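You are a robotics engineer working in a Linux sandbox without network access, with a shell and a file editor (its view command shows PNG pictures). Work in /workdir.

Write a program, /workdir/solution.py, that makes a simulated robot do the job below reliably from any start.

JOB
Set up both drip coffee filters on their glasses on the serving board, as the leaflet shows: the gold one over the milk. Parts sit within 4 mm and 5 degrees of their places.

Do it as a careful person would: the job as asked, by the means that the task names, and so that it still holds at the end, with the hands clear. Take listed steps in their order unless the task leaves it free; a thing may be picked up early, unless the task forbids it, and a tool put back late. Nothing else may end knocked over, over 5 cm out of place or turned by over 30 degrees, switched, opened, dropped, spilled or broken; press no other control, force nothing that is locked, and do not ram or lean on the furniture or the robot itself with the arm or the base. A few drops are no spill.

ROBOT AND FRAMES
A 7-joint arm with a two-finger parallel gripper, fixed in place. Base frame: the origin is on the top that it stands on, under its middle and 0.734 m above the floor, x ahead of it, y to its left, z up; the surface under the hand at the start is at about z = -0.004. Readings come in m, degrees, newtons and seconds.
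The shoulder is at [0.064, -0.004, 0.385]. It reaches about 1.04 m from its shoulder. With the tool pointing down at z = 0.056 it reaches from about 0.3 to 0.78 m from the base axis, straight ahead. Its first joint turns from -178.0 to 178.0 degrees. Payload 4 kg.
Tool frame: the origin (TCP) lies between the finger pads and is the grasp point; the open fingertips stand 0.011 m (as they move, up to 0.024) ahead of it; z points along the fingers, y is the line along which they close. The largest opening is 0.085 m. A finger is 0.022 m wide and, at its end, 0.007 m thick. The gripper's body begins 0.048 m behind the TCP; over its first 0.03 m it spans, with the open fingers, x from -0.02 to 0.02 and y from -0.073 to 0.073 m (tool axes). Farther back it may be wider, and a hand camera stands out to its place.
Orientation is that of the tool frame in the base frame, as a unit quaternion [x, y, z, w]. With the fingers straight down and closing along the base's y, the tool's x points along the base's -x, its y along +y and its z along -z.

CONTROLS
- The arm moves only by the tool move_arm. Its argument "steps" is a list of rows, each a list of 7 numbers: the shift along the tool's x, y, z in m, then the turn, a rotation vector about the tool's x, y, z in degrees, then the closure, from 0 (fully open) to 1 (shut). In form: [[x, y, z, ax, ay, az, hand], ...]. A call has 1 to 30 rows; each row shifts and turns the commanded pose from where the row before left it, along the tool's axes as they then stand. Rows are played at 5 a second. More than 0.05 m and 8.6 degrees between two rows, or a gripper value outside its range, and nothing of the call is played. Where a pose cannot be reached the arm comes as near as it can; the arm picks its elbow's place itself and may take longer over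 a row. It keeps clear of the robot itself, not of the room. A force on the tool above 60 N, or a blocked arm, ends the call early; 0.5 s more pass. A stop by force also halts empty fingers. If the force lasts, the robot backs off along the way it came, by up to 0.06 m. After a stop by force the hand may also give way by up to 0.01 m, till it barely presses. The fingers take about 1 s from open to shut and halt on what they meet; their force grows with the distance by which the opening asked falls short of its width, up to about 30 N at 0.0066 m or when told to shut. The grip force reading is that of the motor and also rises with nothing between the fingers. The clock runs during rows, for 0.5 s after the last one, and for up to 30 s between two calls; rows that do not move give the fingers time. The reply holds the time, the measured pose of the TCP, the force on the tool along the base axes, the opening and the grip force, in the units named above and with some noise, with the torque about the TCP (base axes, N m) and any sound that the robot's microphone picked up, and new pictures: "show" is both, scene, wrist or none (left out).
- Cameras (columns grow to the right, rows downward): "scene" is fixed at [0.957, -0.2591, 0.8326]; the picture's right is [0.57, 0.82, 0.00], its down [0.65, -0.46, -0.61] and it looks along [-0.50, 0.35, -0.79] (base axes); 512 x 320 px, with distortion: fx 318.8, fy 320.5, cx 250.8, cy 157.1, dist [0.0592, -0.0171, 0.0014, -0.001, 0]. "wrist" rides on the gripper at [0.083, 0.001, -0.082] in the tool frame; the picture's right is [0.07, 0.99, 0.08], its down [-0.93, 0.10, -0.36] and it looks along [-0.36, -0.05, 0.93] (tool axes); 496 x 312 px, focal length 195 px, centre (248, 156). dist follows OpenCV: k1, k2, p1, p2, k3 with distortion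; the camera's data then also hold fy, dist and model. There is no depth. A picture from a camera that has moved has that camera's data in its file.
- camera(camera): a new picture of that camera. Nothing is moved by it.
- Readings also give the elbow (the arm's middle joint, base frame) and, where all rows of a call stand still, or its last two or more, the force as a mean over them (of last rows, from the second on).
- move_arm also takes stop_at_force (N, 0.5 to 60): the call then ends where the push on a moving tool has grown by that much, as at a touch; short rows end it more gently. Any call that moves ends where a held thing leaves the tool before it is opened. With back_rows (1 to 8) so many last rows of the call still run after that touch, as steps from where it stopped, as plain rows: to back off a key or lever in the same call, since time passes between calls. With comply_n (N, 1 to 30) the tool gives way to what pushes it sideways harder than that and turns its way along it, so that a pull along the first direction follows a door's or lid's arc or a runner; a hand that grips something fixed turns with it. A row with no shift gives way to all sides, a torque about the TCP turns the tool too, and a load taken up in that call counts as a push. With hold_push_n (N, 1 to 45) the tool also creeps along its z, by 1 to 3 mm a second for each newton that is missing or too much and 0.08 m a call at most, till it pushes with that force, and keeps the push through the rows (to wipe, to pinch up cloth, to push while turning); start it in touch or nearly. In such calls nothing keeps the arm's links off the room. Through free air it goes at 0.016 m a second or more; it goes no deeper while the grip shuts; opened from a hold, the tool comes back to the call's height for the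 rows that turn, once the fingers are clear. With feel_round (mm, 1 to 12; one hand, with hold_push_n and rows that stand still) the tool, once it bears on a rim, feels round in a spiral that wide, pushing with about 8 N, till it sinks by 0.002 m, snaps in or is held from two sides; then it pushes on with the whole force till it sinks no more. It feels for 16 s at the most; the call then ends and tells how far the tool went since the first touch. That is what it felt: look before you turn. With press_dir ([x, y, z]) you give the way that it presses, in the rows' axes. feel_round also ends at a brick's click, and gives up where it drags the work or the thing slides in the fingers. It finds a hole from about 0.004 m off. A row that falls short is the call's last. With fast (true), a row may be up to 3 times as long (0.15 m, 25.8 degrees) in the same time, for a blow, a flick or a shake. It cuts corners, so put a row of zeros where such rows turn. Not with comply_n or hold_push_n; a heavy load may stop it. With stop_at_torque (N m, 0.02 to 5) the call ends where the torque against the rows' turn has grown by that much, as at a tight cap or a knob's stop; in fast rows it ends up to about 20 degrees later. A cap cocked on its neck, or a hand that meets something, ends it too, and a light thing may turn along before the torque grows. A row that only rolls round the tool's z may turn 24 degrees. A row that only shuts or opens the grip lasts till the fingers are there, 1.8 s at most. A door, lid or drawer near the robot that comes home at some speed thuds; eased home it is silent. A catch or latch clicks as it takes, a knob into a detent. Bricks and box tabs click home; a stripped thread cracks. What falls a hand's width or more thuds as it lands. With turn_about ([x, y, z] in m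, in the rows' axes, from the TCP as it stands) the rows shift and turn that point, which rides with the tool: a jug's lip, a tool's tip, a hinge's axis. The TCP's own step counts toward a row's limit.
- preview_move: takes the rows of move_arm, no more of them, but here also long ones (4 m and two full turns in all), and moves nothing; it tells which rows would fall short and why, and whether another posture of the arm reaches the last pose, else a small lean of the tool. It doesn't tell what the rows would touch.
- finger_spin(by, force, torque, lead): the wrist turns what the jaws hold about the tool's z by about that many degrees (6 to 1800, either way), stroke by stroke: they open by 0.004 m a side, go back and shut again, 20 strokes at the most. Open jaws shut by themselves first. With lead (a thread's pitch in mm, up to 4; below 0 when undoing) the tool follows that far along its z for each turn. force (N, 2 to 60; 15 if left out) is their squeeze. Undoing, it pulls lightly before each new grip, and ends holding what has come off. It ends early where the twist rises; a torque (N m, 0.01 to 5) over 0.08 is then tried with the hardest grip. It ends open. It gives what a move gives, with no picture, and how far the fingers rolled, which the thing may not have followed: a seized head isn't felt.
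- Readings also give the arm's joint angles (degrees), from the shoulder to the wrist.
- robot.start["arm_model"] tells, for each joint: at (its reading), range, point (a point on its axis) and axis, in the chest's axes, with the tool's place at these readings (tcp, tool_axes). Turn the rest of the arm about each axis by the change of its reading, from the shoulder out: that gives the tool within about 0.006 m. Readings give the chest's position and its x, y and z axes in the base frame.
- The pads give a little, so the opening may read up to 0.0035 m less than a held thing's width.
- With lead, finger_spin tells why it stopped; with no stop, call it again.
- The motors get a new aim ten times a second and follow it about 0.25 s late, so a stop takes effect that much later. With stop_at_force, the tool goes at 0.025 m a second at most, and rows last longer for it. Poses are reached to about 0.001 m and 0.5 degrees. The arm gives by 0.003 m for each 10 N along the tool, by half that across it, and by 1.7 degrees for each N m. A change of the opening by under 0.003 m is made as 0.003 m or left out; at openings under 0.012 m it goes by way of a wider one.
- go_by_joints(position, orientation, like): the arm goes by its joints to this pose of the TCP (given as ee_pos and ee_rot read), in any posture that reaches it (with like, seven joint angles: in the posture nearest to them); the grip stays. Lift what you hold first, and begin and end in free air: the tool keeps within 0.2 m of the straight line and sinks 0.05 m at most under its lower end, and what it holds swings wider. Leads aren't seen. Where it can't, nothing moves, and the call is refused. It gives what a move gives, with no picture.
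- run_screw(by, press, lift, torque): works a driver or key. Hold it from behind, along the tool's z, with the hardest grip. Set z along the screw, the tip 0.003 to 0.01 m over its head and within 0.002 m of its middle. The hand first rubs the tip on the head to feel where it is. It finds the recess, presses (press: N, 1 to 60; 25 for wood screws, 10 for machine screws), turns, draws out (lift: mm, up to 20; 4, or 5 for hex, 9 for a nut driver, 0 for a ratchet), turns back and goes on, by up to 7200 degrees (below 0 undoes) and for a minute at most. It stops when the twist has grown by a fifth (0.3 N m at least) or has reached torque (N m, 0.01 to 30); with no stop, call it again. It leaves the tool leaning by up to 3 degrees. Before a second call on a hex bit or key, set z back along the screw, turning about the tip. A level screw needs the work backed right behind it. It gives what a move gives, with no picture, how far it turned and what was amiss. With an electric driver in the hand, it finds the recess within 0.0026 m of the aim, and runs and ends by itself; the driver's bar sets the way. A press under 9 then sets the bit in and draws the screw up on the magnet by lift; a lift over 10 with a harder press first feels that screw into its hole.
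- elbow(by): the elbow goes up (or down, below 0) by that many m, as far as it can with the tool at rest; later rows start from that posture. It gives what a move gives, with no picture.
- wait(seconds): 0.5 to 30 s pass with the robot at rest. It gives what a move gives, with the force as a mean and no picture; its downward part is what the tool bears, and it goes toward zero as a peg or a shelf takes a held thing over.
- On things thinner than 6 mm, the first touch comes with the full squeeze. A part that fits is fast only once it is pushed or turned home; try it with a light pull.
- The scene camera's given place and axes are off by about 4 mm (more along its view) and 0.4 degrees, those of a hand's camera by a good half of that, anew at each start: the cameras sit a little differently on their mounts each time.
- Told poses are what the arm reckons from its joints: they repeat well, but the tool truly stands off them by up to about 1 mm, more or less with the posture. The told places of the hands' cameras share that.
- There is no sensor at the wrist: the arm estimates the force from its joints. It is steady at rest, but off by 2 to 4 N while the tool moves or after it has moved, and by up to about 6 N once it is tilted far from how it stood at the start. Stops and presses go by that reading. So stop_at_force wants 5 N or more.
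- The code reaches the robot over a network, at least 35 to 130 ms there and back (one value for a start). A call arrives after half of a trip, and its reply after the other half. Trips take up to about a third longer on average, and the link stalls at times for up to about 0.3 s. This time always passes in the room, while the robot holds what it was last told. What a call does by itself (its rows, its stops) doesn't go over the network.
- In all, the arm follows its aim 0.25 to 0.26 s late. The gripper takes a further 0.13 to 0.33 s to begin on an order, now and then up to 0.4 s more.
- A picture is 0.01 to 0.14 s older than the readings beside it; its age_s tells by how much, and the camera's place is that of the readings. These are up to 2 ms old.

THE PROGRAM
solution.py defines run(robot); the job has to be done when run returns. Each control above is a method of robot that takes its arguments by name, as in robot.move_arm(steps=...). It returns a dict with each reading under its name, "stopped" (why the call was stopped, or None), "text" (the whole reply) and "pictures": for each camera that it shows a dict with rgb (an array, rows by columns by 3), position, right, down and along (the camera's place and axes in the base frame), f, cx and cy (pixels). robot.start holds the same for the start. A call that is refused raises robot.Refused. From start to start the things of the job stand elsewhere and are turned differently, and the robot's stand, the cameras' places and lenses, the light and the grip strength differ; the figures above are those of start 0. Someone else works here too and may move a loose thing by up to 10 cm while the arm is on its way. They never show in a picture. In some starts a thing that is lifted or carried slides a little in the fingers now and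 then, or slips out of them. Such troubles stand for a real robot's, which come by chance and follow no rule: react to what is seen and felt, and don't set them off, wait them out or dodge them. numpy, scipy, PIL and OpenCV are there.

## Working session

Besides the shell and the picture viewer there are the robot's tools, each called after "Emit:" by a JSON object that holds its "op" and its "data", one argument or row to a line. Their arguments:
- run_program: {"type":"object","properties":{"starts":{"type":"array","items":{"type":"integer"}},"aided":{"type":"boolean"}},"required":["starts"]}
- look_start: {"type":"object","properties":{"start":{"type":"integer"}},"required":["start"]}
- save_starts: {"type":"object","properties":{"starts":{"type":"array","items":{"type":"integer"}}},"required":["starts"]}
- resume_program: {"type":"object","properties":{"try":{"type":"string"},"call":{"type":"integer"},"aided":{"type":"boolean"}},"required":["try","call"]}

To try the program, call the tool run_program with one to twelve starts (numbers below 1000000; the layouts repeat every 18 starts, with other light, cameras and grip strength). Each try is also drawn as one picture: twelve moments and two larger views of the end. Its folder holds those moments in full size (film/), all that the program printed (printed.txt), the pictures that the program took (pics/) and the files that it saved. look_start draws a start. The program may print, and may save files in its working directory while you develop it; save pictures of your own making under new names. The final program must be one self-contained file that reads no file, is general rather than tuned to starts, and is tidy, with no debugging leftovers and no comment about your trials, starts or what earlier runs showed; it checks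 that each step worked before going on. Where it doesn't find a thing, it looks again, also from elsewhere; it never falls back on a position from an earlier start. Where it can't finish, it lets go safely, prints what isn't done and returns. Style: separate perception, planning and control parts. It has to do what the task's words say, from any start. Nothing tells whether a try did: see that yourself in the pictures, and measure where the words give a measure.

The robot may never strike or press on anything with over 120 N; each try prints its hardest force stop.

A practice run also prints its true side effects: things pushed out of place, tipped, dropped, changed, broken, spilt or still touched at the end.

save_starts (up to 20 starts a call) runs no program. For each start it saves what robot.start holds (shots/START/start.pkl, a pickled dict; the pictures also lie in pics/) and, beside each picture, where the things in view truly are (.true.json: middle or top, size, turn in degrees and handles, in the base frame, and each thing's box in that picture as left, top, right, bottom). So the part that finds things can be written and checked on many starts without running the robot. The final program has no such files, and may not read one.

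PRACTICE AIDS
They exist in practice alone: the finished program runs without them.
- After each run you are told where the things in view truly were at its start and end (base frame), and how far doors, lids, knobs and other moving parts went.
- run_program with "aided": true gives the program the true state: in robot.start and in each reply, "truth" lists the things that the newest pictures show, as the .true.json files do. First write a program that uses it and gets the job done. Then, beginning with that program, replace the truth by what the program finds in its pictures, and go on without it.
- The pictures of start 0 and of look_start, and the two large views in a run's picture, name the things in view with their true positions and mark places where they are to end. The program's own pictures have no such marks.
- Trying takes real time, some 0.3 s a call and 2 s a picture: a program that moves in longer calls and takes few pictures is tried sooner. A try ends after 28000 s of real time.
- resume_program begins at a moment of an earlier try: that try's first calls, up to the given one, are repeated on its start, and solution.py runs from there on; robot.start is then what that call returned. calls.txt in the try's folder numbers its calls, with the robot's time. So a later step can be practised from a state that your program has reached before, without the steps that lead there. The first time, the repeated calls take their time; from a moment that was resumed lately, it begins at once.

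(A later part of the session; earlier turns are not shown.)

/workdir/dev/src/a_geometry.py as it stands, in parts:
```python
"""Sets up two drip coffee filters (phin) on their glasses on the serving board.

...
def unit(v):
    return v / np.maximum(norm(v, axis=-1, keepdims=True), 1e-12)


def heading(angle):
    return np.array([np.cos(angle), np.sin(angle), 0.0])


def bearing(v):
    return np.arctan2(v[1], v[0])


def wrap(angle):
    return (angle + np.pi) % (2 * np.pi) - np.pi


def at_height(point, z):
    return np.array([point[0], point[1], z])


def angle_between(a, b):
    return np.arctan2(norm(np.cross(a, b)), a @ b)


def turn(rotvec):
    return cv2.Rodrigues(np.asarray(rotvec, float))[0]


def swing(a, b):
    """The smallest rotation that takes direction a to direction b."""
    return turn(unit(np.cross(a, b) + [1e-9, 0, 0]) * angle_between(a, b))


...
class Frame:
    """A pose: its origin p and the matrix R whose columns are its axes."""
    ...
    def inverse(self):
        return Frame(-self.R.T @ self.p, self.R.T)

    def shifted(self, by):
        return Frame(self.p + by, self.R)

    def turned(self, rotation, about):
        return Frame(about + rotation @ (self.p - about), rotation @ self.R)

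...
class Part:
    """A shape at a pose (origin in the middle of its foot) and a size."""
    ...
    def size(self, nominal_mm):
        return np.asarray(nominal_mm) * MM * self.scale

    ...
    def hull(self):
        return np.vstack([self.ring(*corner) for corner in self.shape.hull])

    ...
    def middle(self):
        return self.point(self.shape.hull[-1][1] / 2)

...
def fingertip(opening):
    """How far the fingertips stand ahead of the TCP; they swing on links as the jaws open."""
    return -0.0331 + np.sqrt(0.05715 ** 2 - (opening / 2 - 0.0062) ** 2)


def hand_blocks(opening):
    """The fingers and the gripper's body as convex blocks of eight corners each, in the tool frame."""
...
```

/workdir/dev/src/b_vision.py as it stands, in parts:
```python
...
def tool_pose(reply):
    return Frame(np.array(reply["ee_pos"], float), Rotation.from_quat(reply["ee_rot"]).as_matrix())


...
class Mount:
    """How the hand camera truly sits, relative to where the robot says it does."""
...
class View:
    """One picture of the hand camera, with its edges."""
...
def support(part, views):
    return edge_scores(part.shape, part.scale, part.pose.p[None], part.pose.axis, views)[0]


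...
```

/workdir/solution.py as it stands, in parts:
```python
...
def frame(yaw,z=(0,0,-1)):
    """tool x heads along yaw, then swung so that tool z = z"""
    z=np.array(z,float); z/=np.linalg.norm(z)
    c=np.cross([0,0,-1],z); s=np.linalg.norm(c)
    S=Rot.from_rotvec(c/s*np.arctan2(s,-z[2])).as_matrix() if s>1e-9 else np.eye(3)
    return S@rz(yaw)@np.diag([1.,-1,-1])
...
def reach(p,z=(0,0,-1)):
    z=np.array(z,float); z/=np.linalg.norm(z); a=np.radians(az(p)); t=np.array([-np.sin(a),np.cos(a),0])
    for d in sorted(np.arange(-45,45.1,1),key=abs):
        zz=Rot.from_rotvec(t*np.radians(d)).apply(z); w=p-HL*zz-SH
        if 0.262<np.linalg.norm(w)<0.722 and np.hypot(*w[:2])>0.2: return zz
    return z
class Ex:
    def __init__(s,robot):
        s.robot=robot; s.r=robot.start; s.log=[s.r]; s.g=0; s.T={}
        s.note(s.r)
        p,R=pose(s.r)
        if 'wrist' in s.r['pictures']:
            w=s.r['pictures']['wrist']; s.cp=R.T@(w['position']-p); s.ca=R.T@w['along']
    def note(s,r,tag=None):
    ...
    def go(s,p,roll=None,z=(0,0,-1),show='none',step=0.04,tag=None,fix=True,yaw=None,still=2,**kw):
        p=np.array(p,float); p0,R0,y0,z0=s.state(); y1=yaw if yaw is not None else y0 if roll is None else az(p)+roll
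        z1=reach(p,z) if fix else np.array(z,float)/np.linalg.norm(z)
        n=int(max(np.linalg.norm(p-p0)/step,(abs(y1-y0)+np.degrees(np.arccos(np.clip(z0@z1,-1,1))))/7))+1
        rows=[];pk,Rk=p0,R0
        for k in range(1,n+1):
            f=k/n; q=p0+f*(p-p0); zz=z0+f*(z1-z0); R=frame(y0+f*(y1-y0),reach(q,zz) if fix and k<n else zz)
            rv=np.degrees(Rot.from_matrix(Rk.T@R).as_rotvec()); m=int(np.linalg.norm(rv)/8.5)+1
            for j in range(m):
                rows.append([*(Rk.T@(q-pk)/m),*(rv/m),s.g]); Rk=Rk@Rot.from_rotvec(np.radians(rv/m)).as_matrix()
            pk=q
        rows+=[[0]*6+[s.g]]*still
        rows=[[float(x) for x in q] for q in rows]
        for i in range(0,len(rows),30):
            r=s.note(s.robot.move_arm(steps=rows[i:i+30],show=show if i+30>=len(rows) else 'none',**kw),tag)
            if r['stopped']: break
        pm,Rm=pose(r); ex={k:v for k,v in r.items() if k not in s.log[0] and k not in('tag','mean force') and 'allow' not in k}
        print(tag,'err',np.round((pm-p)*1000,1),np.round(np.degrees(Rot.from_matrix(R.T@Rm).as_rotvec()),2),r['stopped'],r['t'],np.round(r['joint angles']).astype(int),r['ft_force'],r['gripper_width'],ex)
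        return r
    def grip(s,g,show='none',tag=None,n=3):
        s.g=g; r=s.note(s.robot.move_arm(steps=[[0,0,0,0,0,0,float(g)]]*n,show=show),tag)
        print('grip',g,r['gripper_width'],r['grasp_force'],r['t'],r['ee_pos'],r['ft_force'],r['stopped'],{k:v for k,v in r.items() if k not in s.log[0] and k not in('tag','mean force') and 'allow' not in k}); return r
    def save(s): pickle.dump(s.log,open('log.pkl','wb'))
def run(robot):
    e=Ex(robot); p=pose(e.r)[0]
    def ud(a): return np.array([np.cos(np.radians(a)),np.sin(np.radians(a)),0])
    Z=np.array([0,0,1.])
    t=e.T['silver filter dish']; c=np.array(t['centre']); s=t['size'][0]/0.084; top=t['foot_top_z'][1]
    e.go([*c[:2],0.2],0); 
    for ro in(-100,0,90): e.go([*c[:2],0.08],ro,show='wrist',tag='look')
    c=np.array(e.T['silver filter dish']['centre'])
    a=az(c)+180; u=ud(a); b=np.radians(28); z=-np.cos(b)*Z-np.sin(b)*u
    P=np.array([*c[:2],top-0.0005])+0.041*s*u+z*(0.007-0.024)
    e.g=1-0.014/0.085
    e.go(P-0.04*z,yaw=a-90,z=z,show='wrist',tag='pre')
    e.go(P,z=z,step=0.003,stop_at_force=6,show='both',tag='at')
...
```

View /workdir/my/t.png

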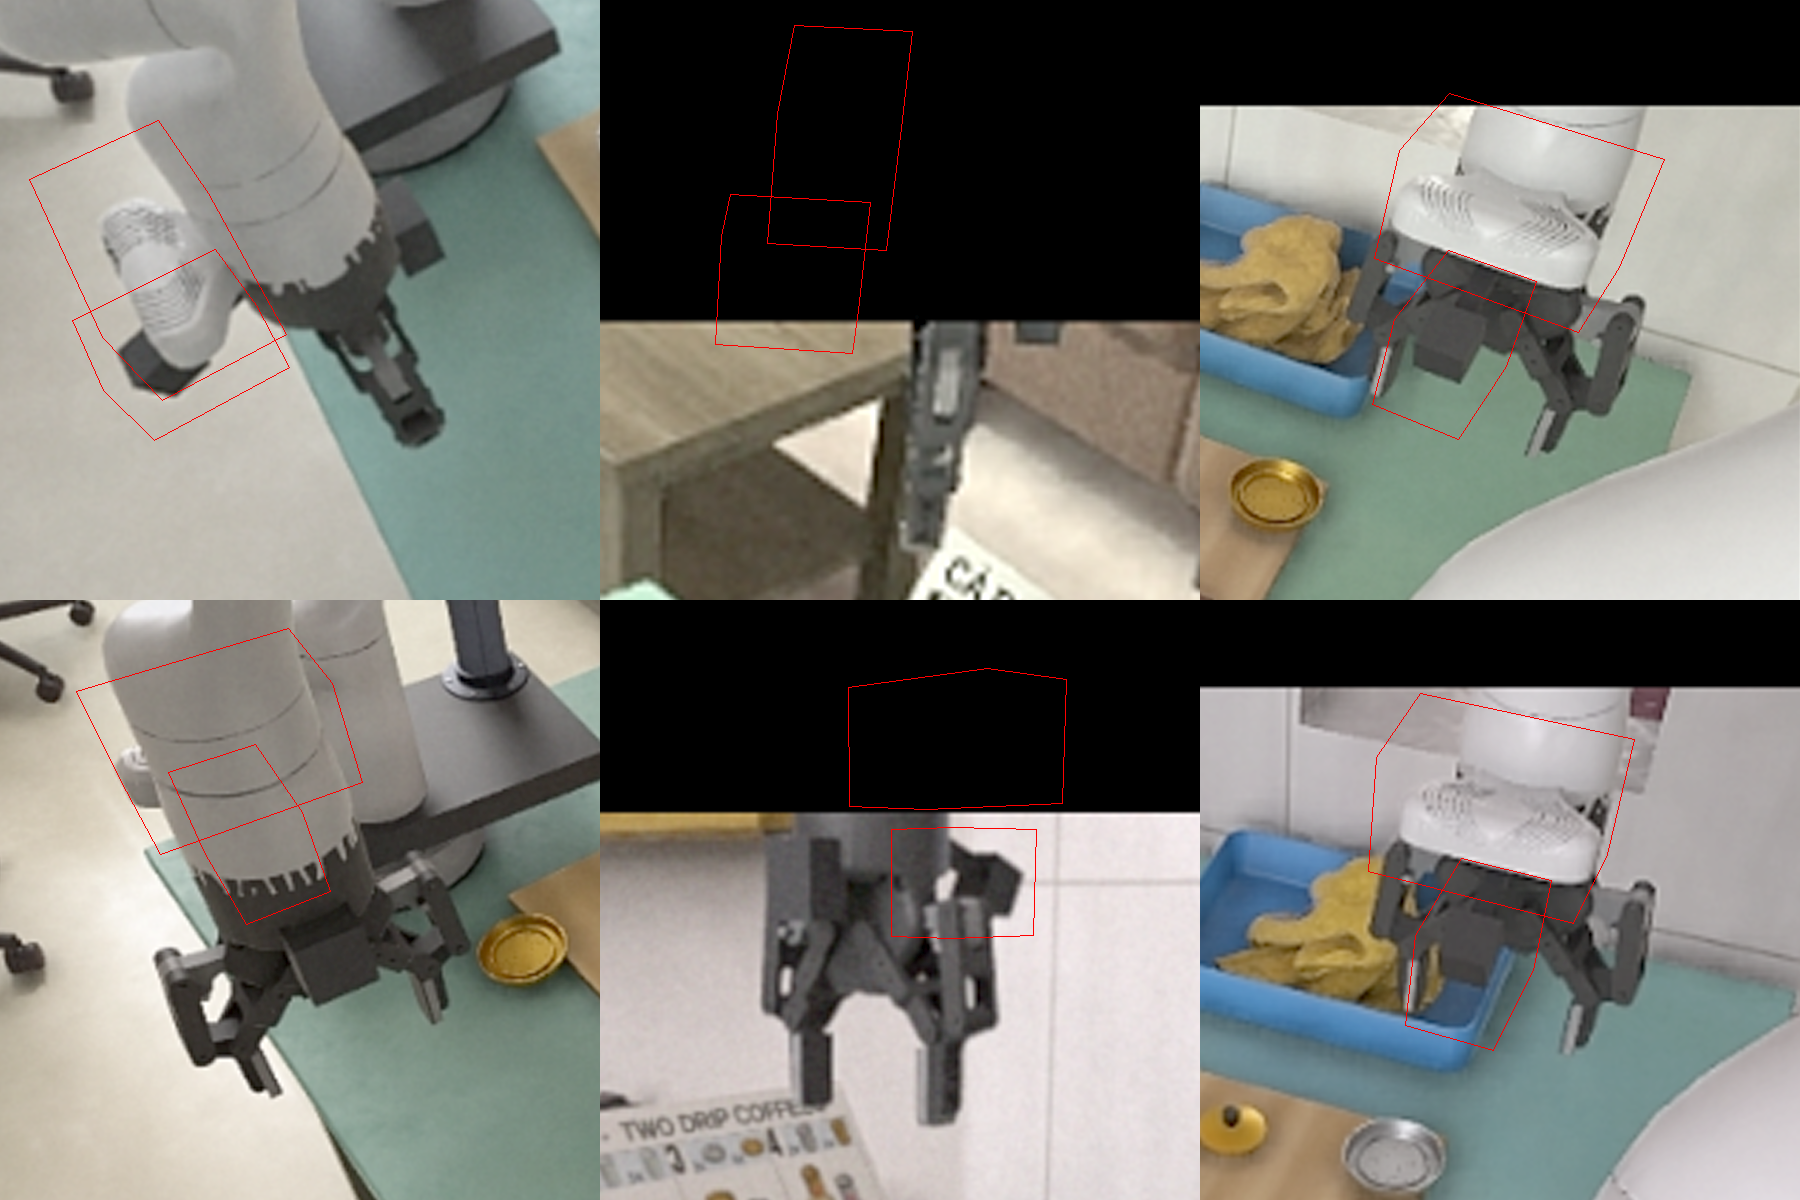

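```bash
cd /workdir/dev; cat > src/d_planning.py <<'E'
# ======================================================================================
# Planning
# ======================================================================================

def pointing(yaw, direction=-UP):
    """Tool axes with the fingers along direction and the camera's side toward yaw."""
    return swing(-UP, direction) @ turn(yaw * UP) @ np.diag([1.0, -1.0, -1.0])


def yaw_of(pose):
    return bearing(swing(pose.axis, -UP) @ pose.R[:, 0])


class Kinematics:
    """What the arm can reach, and how its joints go along a path."""

    MAX_ROLL = 135 * DEG

    def __init__(self, start):
        model = start["arm_model"]
        chest = Frame(np.array(start["chest position"]), np.array(start["chest axes"]).T)
        self.at, self.limits, self.tool = np.radians(model["at"]), np.radians(model["range"]), tool_pose(start)
        self.points, self.axes = chest(model["point"]), unit(np.array(model["axis"]) @ chest.R.T)
        self.shoulder = at_height(self.points[0], self.points[1][2])
        self.upper, self.fore = norm(self.points[3] - self.points[1]), norm(self.points[5] - self.points[3])
        self.hand = norm(self.tool.p - self.points[5])
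        self.far, self.near = (np.sqrt(self.upper ** 2 + self.fore ** 2 + 2 * self.upper * self.fore * np.cos(bend))
                               for bend in self.limits[3] + [18 * DEG, -3 * DEG])

    def wrist(self, pose):
        return pose.p - self.hand * pose.axis - self.shoulder

    def roll(self, pose):
        """The hand's turn away from the middle of the last joint's range."""
        return wrap(yaw_of(pose) - bearing(self.wrist(pose)))

    def shortfall(self, pose):
        """The level shift that would bring the pose within reach."""
        wrist = self.wrist(pose)
        out = norm(wrist[:2])
        least, most = (np.sqrt(max(limit ** 2 - wrist[2] ** 2, 0.2 ** 2)) for limit in (self.near, self.far))
        return heading(bearing(wrist)) * (np.clip(out, least, most) - out)

    def within_reach(self, pose):
        return pose.shifted(self.shortfall(pose))

    def reaches(self, pose):
        return norm(self.shortfall(pose)) < 1e-6 and abs(self.roll(pose)) < self.MAX_ROLL

    def between(self, start, goal, step, angle, eased=False):
        """Poses from start to goal, at most step and angle apart, that turn the hand the way it can."""
        spin = wrap(bearing(self.wrist(goal)) - bearing(self.wrist(start))) + self.roll(goal) - self.roll(start)
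        lean = Rotation.from_matrix((turn(spin * UP) @ start.R).T @ goal.R).as_rotvec()
        length = max(norm(goal.p - start.p) / step, (abs(spin) + norm(lean)) / angle)
        shares = np.linspace(0, 1, int(length * (1.5 if eased else 1)) + 2)[1:]
        if eased:
            shares = shares ** 2 * (3 - 2 * shares)
        poses = [Frame(start.p + t * (goal.p - start.p), turn(t * spin * UP) @ start.R @ turn(t * lean))
                 for t in shares]
        ends = self.shortfall(start), self.shortfall(goal)
        return [self.within_reach(pose).shifted((t - 1) * ends[0] - t * ends[1]) for pose, t in zip(poses, shares)]

    def forward(self, joints):
        moved, points, axes = Frame(np.zeros(3)), [], []
        for point, axis, change in zip(self.points, self.axes, joints - self.at):
            points.append(moved(point))
            axes.append(moved.R @ axis)
            moved = moved.turned(turn(axes[-1] * change), points[-1])
        return moved @ self.tool, np.array(points), np.array(axes)

    def track(self, joints, poses):
        """The joints after the least motion through the poses, or None if one runs out or the elbow sinks."""
        for start, goal in zip(poses, poses[1:]):
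            for pose in self.between(start, goal, 0.03, 8 * DEG):
                for _ in range(3):
                    tool, points, axes = self.forward(joints)
                    jacobian = np.vstack([np.cross(axes, tool.p - points).T, 0.3 * axes.T])
                    error = np.r_[pose.p - tool.p, 0.3 * cv2.Rodrigues(pose.R @ tool.R.T)[0].ravel()]
                    joints = joints + jacobian.T @ np.linalg.solve(jacobian @ jacobian.T + 1e-5 * np.eye(6), error)
                room = np.minimum(joints - self.limits[:, 0], self.limits[:, 1] - joints)
                if np.delete(room, 3).min() < 5 * DEG or points[3][2] < self.shoulder[2] - 0.02:
                    return None
        return joints

    def plain_posture(self, pose):
        """Rough joint angles for the pose with the elbow straight up."""
        wrist = self.wrist(pose)
        cosine = (wrist @ wrist - self.upper ** 2 - self.fore ** 2) / (2 * self.upper * self.fore)
        bend = np.arccos(np.clip(cosine, -1, 1))
        pitch = angle_between(wrist, UP) - np.arctan2(self.fore * np.sin(bend), self.upper + self.fore * np.cos(bend))
        return np.array([bearing(wrist), pitch, 0, bend, 0, np.pi - pitch - bend, self.roll(pose)])


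@dataclass(frozen=True, eq=False)
class Solid:
    """A box about a frame's origin, widened in x and y by `radius`: a block or a cylinder."""
    frame: Frame
    half: tuple
    radius: float = 0.0

    def distance(self, points):
        over = abs(self.frame.inverse()(points)) - self.half
        across = norm(over[:, :2].clip(0), axis=1) + over[:, :2].max(1).clip(None, 0) - self.radius
        return np.hypot(across.clip(0), over[:, 2].clip(0)) + np.maximum(across, over[:, 2]).clip(None, 0)


ROBOT_STAND = [Solid(Frame(np.array([0.02, 0.04, 0.085])), (0.11, 0.17, 0.015)),
               Solid(Frame(np.array([0.0, 0.0, 0.035])), (0, 0, 0.035), 0.12),
               Solid(Frame(np.array([0.06, 0.0, 0.27])), (0, 0, 0.17), 0.06),
               Solid(Frame(np.array([-0.02, 0.14, 0.6])), (0, 0, 0.5), 0.04)]


def solids_of(parts):
    return [Solid(Frame(part.point(height / 2), part.pose.R), (0, 0, part.size(height / 2)), part.size(radius))
            for part in parts for radius, height in part.shape.hull if height > 0]


def clearance(points, solids):
    return min((solid.distance(points).min() for solid in solids), default=np.inf)


def hand_points(opening, lens):
    """Points on the hand's surface, camera and wrist included, in the tool frame."""
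    boxes = [(lens - [0.04, 0.018, 0.035], lens + [0.023, 0.018, 0.008]),
             ([0.03, -0.048, -0.175], [0.085, 0.048, -0.135]), ([-0.068, -0.02, -0.135], [-0.04, 0.02, -0.08])]
    blocks = np.array([*hand_blocks(opening)] + [np.stack(np.meshgrid(*zip(*box)), -1).reshape(8, 3) for box in boxes])
    halfway = (blocks[:, :, None] + blocks[:, None]).reshape(-1, 3) / 2
    wrist = [0.047 * heading(angle) + z * UP for angle in np.arange(12) * 30 * DEG for z in (-0.1, -0.18, -0.27, -0.36)]
    return np.unique(np.vstack([halfway, wrist]).round(4), axis=0)


def route(kinematics, start, goal, body, solids, margin=0.02):
    """Waypoints that take `body` (points in the tool frame) from start to goal, as low as is safe."""
    def gap(a, b):
        return clearance(np.vstack([pose(body) for pose in kinematics.between(a, b, 0.015, 8 * DEG)]), solids)

    if gap(start, goal) >= min(margin, *(clearance(pose(body), solids) - MM for pose in (start, goal))):
        return [goal]
    for top in max(start.p[2], goal.p[2]) + np.arange(0, 0.3, 0.015):
        over = [kinematics.within_reach(Frame(at_height(pose.p, top), pose.R)) for pose in (start, goal)]
        if gap(*over) >= margin:
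            return over + [goal]
    return None


@dataclass(frozen=True)
class Grip:
    """Where a shape is held, in nominal mm: the height and width there, how far the fingertips go past
    that spot, how much wider the jaws stand to come and to go, and how far the hand may lean (degrees)."""
    height: float
    width: float
    depth: float
    coming: float
    going: float
    lean: float


GRIPS = {GLASS: Grip(81, 60, 25, 18, 14, 35), CHAMBER: Grip(55, 55.5, 25, 18, 14, 35),
         PRESS: Grip(21, 11, 9, 16, 5, 22), LID: Grip(22.5, 15, 5.5, 16, 12, 35),
         DISH: Grip(17, 3, 7, 10, 4, 0)}
DISH_WALL_RADIUS = 41
DISH_ENTRY_LEAN = 22 * DEG


def grasps(part):
    """All ways to take a part, each as (tool pose, how far the hand leans off the part's axis)."""
    grip, axis = GRIPS[part.shape], part.pose.axis
    ahead = part.size(grip.depth) - fingertip(part.size(grip.width))
    for angle in np.arange(0, 360, 10) * DEG:
        across = swing(UP, axis) @ heading(angle)
        if part.shape is DISH:
            spot = part.point(grip.height) + part.size(DISH_WALL_RADIUS) * across
            fingers = -np.cos(DISH_ENTRY_LEAN) * axis - np.sin(DISH_ENTRY_LEAN) * across
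            for side in (np.cross(axis, across), np.cross(across, axis)):
                yield Frame(spot + ahead * fingers, np.column_stack([side, np.cross(fingers, side), fingers])), 0.0
        else:
            for lean in np.arange(-35, 36, 5) * DEG:
                fingers = turn(across * lean) @ -axis
                axes = np.column_stack([np.cross(across, fingers), across, fingers])
                yield Frame(part.point(grip.height) + ahead * fingers, axes), abs(lean)


def carried_to(tool, held, foot):
    """The tool pose, turned as little as possible, that stands the held pose upright at foot."""
    return tool.turned(swing(held.axis, UP), held.p).shifted(foot - held.p)


E
cat > src/e_control.py <<'E'
# ======================================================================================
# Control
# ======================================================================================

class Trouble(Exception):
    """A step didn't work."""


class Dropped(Trouble):
    """The held part left the fingers."""


class Blocked(Trouble):
    """The hand met something or couldn't get there."""


class Arm:
    """Moves the tool through poses in the base frame, works the jaws and takes pictures."""

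    def __init__(self, robot):
        self.robot, self.reply = robot, robot.start
        self.kinematics, self.mount = Kinematics(robot.start), Mount()
        first = View(robot.start, self.mount)
        self.lens = first.tool.inverse() @ first.told
        self.opening = FULL_OPENING

    @property
    def pose(self):
        return tool_pose(self.reply)

    @property
    def joints(self):
        return np.radians(self.reply["joint angles"])

    @property
    def width(self):
        return self.reply["gripper_width"]

    def _play(self, motions, look=False, **options):
        closure = float(np.clip(1 - self.opening / FULL_OPENING, 0, 1))
        rows = [[*map(float, motion), closure] for motion in motions]
        for first in range(0, len(rows), 30):
            show = "wrist" if look and first + 30 >= len(rows) else "none"
            self.reply = self.robot.move_arm(steps=rows[first:first + 30], show=show, **options)
            stopped = self.reply["stopped"]
            if stopped and "left the tool" in stopped:
                raise Dropped("it slipped out of the fingers")
            if stopped or "out of reach" in self.reply["text"]:
                raise Blocked(stopped or "out of reach")
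        return View(self.reply, self.mount) if look else None

    def move(self, waypoints, speed=0.22, look=False, **options):
        """Goes through the waypoints; with look, returns the view from the last."""
        poses, motions = [self.pose, *waypoints], []
        for start, goal in zip(poses, poses[1:]):
            leg = []
            for pose in self.kinematics.between(start, goal, speed / 5, 8 * DEG, eased=not options):
                shift, spin = pose.p - start.p, Rotation.from_matrix(start.R.T @ pose.R).as_rotvec()
                count = int(max(norm(shift) / 0.049, norm(spin) / (8.5 * DEG))) + 1
                leg += [np.r_[shift @ start.R @ turn(spin * k / count), spin / DEG] / count for k in range(count)]
                start = pose
            if motions and len(motions) + len(leg) > 28:
                self._play(motions, **options)
                motions = []
            motions += leg
        return self._play(motions + [np.zeros(6)] * 2, look, **options)

    def feel(self, goal, speed, force):
        """Goes toward goal until it touches something; tells whether it got there untouched."""
        try:
            self.move([goal], speed, stop_at_force=force)
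        except Blocked:
            return False
        return True

    def jaws(self, opening, look=False):
        self.opening = opening
        return self._play([np.zeros(6)] * 2, look)

    def look(self):
        return self._play([np.zeros(6)], look=True)

    def straighten(self):
        """Brings the elbow up and unwinds the wrist without moving the tool's place."""
        like = np.degrees(self.kinematics.plain_posture(self.pose))
        self.reply = self.robot.go_by_joints(position=self.reply["ee_pos"], orientation=self.reply["ee_rot"],
                                             like=[float(angle) for angle in like])


E
cat > rec.py <<'E'

# ---- dev recorder ----
import pickle as _pickle, time as _time, traceback as _tb
class _Rec:
    def __init__(s,robot):
        s._r=robot; s.start=robot.start; s.Refused=robot.Refused; s.log=[('start',{},robot.start)]; s.tag=None
    def __getattr__(s,name):
        def call(**kw):
            try: r=getattr(s._r,name)(**kw)
            except s.Refused as e:
                s.log.append((name,kw,{'refused':str(e)})); raise
            r['tag']=s.tag; s.log.append((name,kw,r)); return r
        return call
_run=run
_out=[]
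def print(*a):
    _out.append(f'[{len(_rec.log)-1}] '+' '.join(str(x) for x in a))
def run(robot):
    global _rec
    _rec=_Rec(robot); np.set_printoptions(suppress=True,linewidth=200,precision=2); t=_time.process_time()
    try: _run(_rec)
    except Exception: print('CRASH',_tb.format_exc())
    finally:
        print('cpu',round(_time.process_time()-t))
        _pickle.dump(_rec.log,open('log.pkl','wb')); open('out.txt','w').write('\n'.join(_out)+'\n')
E
cat > aided1.py <<'E'
SHP={'glass':GLASS,'dish':DISH,'chamber':CHAMBER,'press':PRESS,'lid':LID}
def run(robot):
    arm=Arm(robot); K=arm.kinematics; T={}
    def truth():
        for _,_,r in robot.log:
            for t in r.get('truth',[]): T[t['name']]=t
        return T
    sc=robot.start['pictures']['scene']; aim=sc['position']-sc['along']*sc['position'][2]/sc['along'][2]
    a=bearing(aim-K.shoulder)
    robot.tag='over'
    arm.move([Frame(at_height(arm.pose.p,0.38),arm.pose.R)])
    for r in(0.33,0.53):
        arm.move([Frame(at_height(K.shoulder+r*heading(a),0.38),pointing(a))],look=True)
    truth()
    W=T['coffee work board']; B=Frame(np.array(W['centre']),turn(W['yaw']*DEG*UP)); zt=W['foot_top_z'][0]
    S=T['serving board']; s=S['size'][0]/0.2288; SB=Frame(at_height(S['centre'],S['centre'][2]+0.001),turn(S['yaw']*DEG*UP))
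    fixed=ROBOT_STAND+[Solid(Frame(np.array([0,0,zt-.5])),(3,3,.5)),Solid(B,np.array(W['size'])/2),Solid(SB.shifted(-.005*UP),(.1144*s,.055*s,.005))]
    def solids():
        L=T.get('leaflet'); F=Frame(np.array(L['centre']),turn(L['yaw']*DEG*UP)) if L else Frame(B([0,.265,.128]),B.R)
        return fixed+[Solid(F@Frame(np.array([0,-.026,0]),turn([-28*DEG,0,0]))@Frame(np.array([0,.03,0])),(.21 if L else .27,.03,.15))]
    parts={}
    def travel(goal,held=None,look=True,speed=.22):
        body=hand_points(max(arm.opening,arm.width),arm.lens.p)
        if held is not None: body=np.vstack([body,held])
        w=route(K,arm.pose,goal,body,solids()+solids_of(parts.values()),0.012 if held is not None else .02)
        if w is None: raise Trouble('no route')
        if K.track(arm.joints,[arm.pose]+w) is None:
            print('posture bad',np.degrees(arm.joints))
            arm.move([K.within_reach(Frame(at_height(arm.pose.p,.28),arm.pose.R))]); arm.straighten(); print(np.degrees(arm.joints))
            w=route(K,arm.pose,goal,body,solids()+solids_of(parts.values()))
        return arm.move(w,speed,look=look)
    def lookpose(target,z,yaws,leans=(0,)):
        best=None
        for yaw in yaws:
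            for l in np.arange(-30,31,5)*DEG:
                az=bearing(target-K.shoulder); R=pointing(yaw,unit(-UP+np.tan(l)*heading(az)))
                P=Frame(at_height(target,z),R)
                if not K.reaches(P): continue
                c=abs(l)*3+abs(wrap(yaw-yaws[0]))
                if (best is None or c<best[0]) and clearance(P(hand_points(.085,arm.lens.p)),solids()+solids_of(parts.values()))>.015: best=(c,P)
        return best[1]
    robot.tag='survey'; ex=B.R[:,0]*np.sign(B.R[:,0]@(B.p-K.shoulder)); front=bearing(-B.R[:,1]); V=[]
    sp=np.array([0,10,-10,20,-20,30,-30,45,-45,60,-60,90,-90])*DEG
    for x in(.24,.1,-.04,-.18): V.append(travel(lookpose(B.p+x*ex,.2,bearing(ex)+sp)))
    for x in(-.2,0,.2): V.append(travel(lookpose(B.p+x*ex,.2,front+sp)))
    truth()
    for n,t in T.items():
        if n.split()[-1] in SHP:
            sh=SHP[n.split()[-1]]; parts[n]=Part(sh,Frame(np.array(t['centre'])-UP*sh.hull[-1][1]*MM*s/2),s)
    robot.tag='seats'; az=bearing(SB.p-K.shoulder); sg=np.sign(K.roll(arm.pose)); C=[]
    for ro in(110,0,-110): C.append(travel(lookpose(SB.p,.12,az+sg*ro*DEG+sp)))
    seats=[Part(SEAT,Frame(SB([x*s,0,0])),s) for x in(-.055,.055)]
    flat=[n for n in parts if T[n]['tilt']==0]
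    out=fit(seats+[parts[n] for n in flat],V+C,LEVEL,calibrate=True); seats=out[:2]
    print('cal',arm.mount.error*1000,round(out[0].scale,4),round(s,4),'seat z',[(q.pose.p[2]-SB.p[2])*1000 for q in seats])
    robot.tag='touch'; arm.opening=0.012
    P=lookpose(SB.p,.08,az+sp); travel(P,look=False); zs=np.mean([q.pose.p[2] for q in seats])
    arm.feel(Frame(at_height(P.p,zs+.024+.008),P.R),.025,8)
    print('pre',arm.pose.p[2]-.024-zs,arm.reply['ft_force'])
    arm.feel(Frame(at_height(P.p,zs+.024-.008),P.R),.005,6)
    print('touch',round((arm.pose.p[2]-.024-zs)*1000,2),arm.reply['ft_force'],arm.reply['stopped'])
    for k in range(4):
        arm._play([[0,0,-.0007,0,0,0]]+[np.zeros(6)]*3); print('   up',round((arm.pose.p[2]-.024-zs)*1000,2),arm.reply.get('mean force'))
    arm.move([P]); arm.opening=FULL_OPENING
    dz=np.mean([T[n]['centre'][2]-q.middle[2] for n,q in zip(flat,out[2:])]); print('dz truth',round(dz*1000,2))
    arm.mount.error[:3]+=arm.lens.R.T@(-dz*UP); s=out[0].scale
    seats=[q.moved(q.pose.shifted(dz*UP)) for q in seats]
    def measure(n,views):
        t=truth()[n]; sh=parts[n].shape; best=[]
        for a in (np.arange(8)*45*DEG if t['tilt']>2 else [0]):
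            R=turn(heading(a)*t['tilt']*DEG); q,=fit([Part(sh,Frame(np.array(t['centre'])-R[:,2]*sh.hull[-1][1]*MM*s/2,R),s)],views,LOOSE if t['tilt']>0 else (.02,.02,.0002,1e-4,1e-4,1e-4))
            best.append((support(q,views),q))
        parts[n]=max(best,key=lambda b:b[0])[1]; return parts[n]
    for n in list(parts): measure(n,V)
    fixed+=solids_of(seats)
    below=list(seats); REST={GLASS:0,DISH:81.6-5.5,CHAMBER:8.5,PRESS:23.7,LID:55.7-6.3}
    def rep(tag,n,q,v):
        t=truth()[n]; print('  ',tag,'fit-true',(q.middle-t['centre'])*1000,'tilt',round(q.tilt/DEG,1),t['tilt'],'sup',round(support(q,[v]),2),'true in hand',arm.pose.inverse()(t['centre'])*1000,'w',arm.width,arm.reply['grasp_force'],'F',arm.reply['ft_force'])
    def job(n,i):
        part=parts[n]; sh=part.shape; g=GRIPS[sh]; foot=below[i].point(REST[sh]); entry=below[i].point(below[i].shape.hull[-1][1])[2]
        op=min(FULL_OPENING,part.size(g.width)+g.coming*MM); back=part.size(sh.hull[-1][1]-g.height+g.depth)+.02
        for look in range(3):
            t=truth()[n]
            if norm(part.middle-t['centre'])>.006:
                print('  MOVED',(part.middle-t['centre'])*1000,t['tilt'])
                if t['tilt']>40 or t['centre'][2]<-.05: return
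                robot.tag='refind '+n; c=np.array(t['centre']); arm.opening=.085
                part=measure(n,[travel(lookpose(c,c[2]+.12,bearing(c-K.shoulder)+r*DEG+sp)) for r in(-40,40)])
            others=solids()[:4]+solids()[7:]+solids_of([q for m,q in parts.items() if m!=n]); body=hand_points(op,arm.lens.p); cand=[]
            o2=solids()[:4]+solids()[-1:]+solids_of([q for m,q in parts.items() if m!=n and norm((q.pose.p-foot)[:2])>.01])
            for P,lean in grasps(part):
                if K.reaches(P) and K.reaches(P.shifted(-back*P.axis)): cand.append((lean*4+angle_between(P.axis,-UP)+.3*abs(K.roll(P))**2,P))
            cand.sort(key=lambda c:c[0]); best=(1e9,None)
            for c,P in cand:
                if c>best[0]: break
                gap=min(clearance(P(body),others),clearance(P.shifted(-back*P.axis)(body),others))
                if clearance(P(body),solids()[4:7])<.002: continue
                c+=150*max(0,.015-gap)+(100 if gap<.002 else 0)
                if c<best[0]: best=(c,P,gap)
            _,P,gap=best; arm.opening=op; robot.tag='hover '+n
            v=travel(P.shifted(-back*P.axis))
            if norm(part.middle-truth()[n]['centre'])<=.006: break
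        new=measure(n,[v]); P=P.turned(swing(part.pose.axis,new.pose.axis),part.pose.p).shifted(new.pose.p-part.pose.p); part=new
        print(n,'gap',round(gap,3),'roll',round(K.roll(P)/DEG),'lean',round(angle_between(P.axis,-UP)/DEG),np.degrees(arm.joints).round()); rep('hover',n,part,v)
        robot.tag='down '+n
        arm.move([P.shifted(-(back-.01)*P.axis)]); ok=arm.feel(P,.025,8)
        if not ok: print('  touched',(arm.pose.p-P.p)*1000,arm.reply['ft_force'])
        robot.tag='shut '+n; v=arm.jaws(0,True); del parts[n]
        try:
            q,=fit([part],[v]); rep('shut',n,q,v); H=arm.pose.inverse()@q.pose
            robot.tag='lift '+n; v=arm.move([K.within_reach(arm.pose.shifted(.03*UP))],.08,look=True)
            if sh is DISH: q=max((fit([part.moved(arm.pose@H.turned(turn([d*DEG,0,0]),np.array([0,0,.02])))],[v])[0] for d in(-10,-5,0,5,10)),key=lambda q:support(q,[v]))
            else: q,=fit([part.moved(arm.pose@H)],[v])
            rep('lift',n,q,v); H=arm.pose.inverse()@q.pose
            G0=carried_to(arm.pose,q.pose,foot); cand=[]; b2=hand_points(arm.width+g.going*MM,arm.lens.p); up=(entry+.012-foot[2])*UP
            for a in np.arange(0,360,10)*DEG:
                G=G0.turned(turn(a*UP),foot)
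                if K.reaches(G) and K.reaches(G.shifted(up)): cand.append((.3*K.roll(G)**2+.3*abs(wrap(a))+150*max(0,.025-clearance(G(b2),o2)),G))
            G=min(cand,key=lambda c:c[0])[1]
            robot.tag='carry '+n; v=travel(G.shifted(up),arm.pose.inverse()(q.hull),speed=.15)
            q,=fit([part.moved(arm.pose@H)],[v]); rep('above',n,q,v)
            if norm(q.middle-T[n]['centre'])>.0025:
                parts[n]=q; q=measure(n,[v]); del parts[n]; rep('above2',n,q,v)
            H=arm.pose.inverse()@q.pose
            G=carried_to(arm.pose,q.pose,foot); robot.tag='set '+n
            arm.move([G.shifted(up-.006*UP)],.05); ok=arm.feel(G.shifted(-(.005 if sh is PRESS else .0005)*UP),.012,6)
            v=arm.look(); q,=fit([part.moved(arm.pose@H)],[v]); rep('set',n,q,v); print('   free',ok,'tool-goal',(arm.pose.p-G.p)*1000,'part-goal',(q.pose.p-foot)*1000)
            robot.tag='release '+n; arm.jaws(arm.width+g.going*MM)
            arm.move([arm.pose.shifted(back*(-arm.pose.axis if sh is DISH else UP))],.06)
        finally: parts[n]=part
        parts[n]=part.moved(Frame(foot)); arm.opening=.085; robot.tag='check '+n
        v=arm.move([K.within_reach(arm.pose.shifted(.02*UP))],.03,look=True); q=measure(n,[v]); t=T[n]
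        print('   placed',(q.pose.p-foot)*1000,'true',(np.array(t['centre'])-part.moved(Frame(foot)).middle)*1000,t['tilt'])
        if sh is not PRESS: below[i]=q
    for kind in SHP:
        for i in(0,1):
            n=('milk glass','plain glass')[i] if kind=='glass' else ('gold','silver')[i]+' filter '+kind
            for attempt in range(3):
                try: job(n,i); break
                except Trouble as e:
                    print('  TROUBLE',n,e,robot.tag,arm.reply.get('heard'),arm.pose.p*1000,truth()[n]); robot.tag='lost '+n
                    arm.jaws(.085); arm.move([K.within_reach(arm.pose.shifted(.06*UP))],look=True)
    arm.move([K.within_reach(arm.pose.shifted(.1*UP))])
E
cat src/[a-e]_*.py aided1.py rec.py > ../solution.py; python3 -c "exec(open('../solution.py').read())"
```

```text
(no output)
```

Emit:
{"op": "run_program", "data": {
  "starts": [14,6],
  "aided": true
}}

```text
start 14: the program ran to its end; ended at 326 s after 143 calls; force stops 0; side effects: none; picture: runs/006_start14/film.png
truly, at the start (base frame, m): milk glass middle [0.453, 0.363, 0.045], turned 24.0 degrees; gold filter dish middle [0.174, 0.205, 0.014], turned 133.0 degrees; gold filter chamber middle [0.286, 0.336, 0.033], turned -57.0 degrees; gold filter press middle [0.58, 0.184, 0.02], turned 131.0 degrees; gold filter lid middle [0.669, 0.313, 0.019], turned -169.0 degrees; plain glass middle [0.384, 0.336, 0.045], turned -110.0 degrees; silver filter dish middle [0.686, 0.176, 0.014], turned 178.0 degrees; silver filter chamber middle [0.565, 0.347, 0.033], turned -90.0 degrees; silver filter press middle [0.28, 0.173, 0.02], turned -35.0 degrees; silver filter lid middle [0.159, 0.329, 0.019], turned -118.0 degrees; serving board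 middle [0.427, 0.223, 0.014], turned 3.0 degrees; coffee work board middle [0.425, 0.264, 0.0], turned 3.0 degrees
truly, at the end (base frame, m): milk glass middle [0.374, 0.22, 0.054], turned 25.0 degrees; gold filter dish middle [0.375, 0.22, 0.097], turned 134.0 degrees; gold filter chamber middle [0.375, 0.22, 0.123], turned -57.0 degrees; gold filter lid middle [0.375, 0.22, 0.159], turned -170.0 degrees; plain glass middle [0.481, 0.227, 0.054], turned -109.0 degrees; silver filter dish middle [0.481, 0.228, 0.097], turned 178.0 degrees; silver filter chamber middle [0.48, 0.227, 0.123], turned -88.0 degrees; silver filter lid middle [0.479, 0.226, 0.159], turned -127.0 degrees; serving board middle [0.427, 0.223, 0.014], turned 3.0 degrees; coffee work board middle [0.425, 0.264, 0.0], turned 3.0 degrees; leaflet middle [0.386, 0.541, 0.127], turned 7.0 degrees

start 6: the program ran to its end; ended at 328 s after 142 calls; force stops 0; side effects: none; picture: runs/006_start6/film.png
truly, at the start (base frame, m): milk glass middle [0.371, -0.33, 0.053], turned 104.0 degrees; gold filter dish middle [0.173, -0.17, 0.019], turned 67.0 degrees; gold filter chamber middle [0.559, -0.297, 0.04], turned 38.0 degrees; gold filter press middle [0.253, -0.206, 0.026], turned 156.0 degrees; gold filter lid middle [0.712, -0.313, 0.021], turned -96.0 degrees; plain glass middle [0.288, -0.355, 0.053], turned -112.0 degrees; silver filter dish middle [0.644, -0.148, 0.019], turned 132.0 degrees; silver filter chamber middle [0.463, -0.31, 0.04], turned -2.0 degrees; silver filter press middle [0.562, -0.156, 0.026], turned -153.0 degrees; silver filter lid middle [0.178, -0.283, 0.025], turned 160.0 degrees; serving board middle [0.411, -0.19, 0.02],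 turned -174.0 degrees; coffee work board middle [0.415, -0.228, 0.005], turned -174.0 degrees; leaflet middle [0.388, -0.511, 0.132], turned -174.0 degrees
truly, at the end (base frame, m): milk glass middle [0.469, -0.184, 0.063], turned 104.0 degrees; gold filter dish middle [0.469, -0.184, 0.108], turned 67.0 degrees; gold filter chamber middle [0.471, -0.183, 0.137], turned 35.0 degrees; gold filter lid middle [0.472, -0.183, 0.175], turned -100.0 degrees; plain glass middle [0.353, -0.196, 0.063], turned -111.0 degrees; silver filter dish middle [0.354, -0.197, 0.108], turned 132.0 degrees; silver filter chamber middle [0.352, -0.197, 0.137], turned -2.0 degrees; silver filter lid middle [0.353, -0.198, 0.175], turned 170.0 degrees; serving board middle [0.411, -0.19, 0.02], turned -174.0 degrees; coffee work board middle [0.415, -0.228, 0.005], turned -174.0 degrees; leaflet middle [0.388, -0.511, 0.132], turned -174.0 degrees
```

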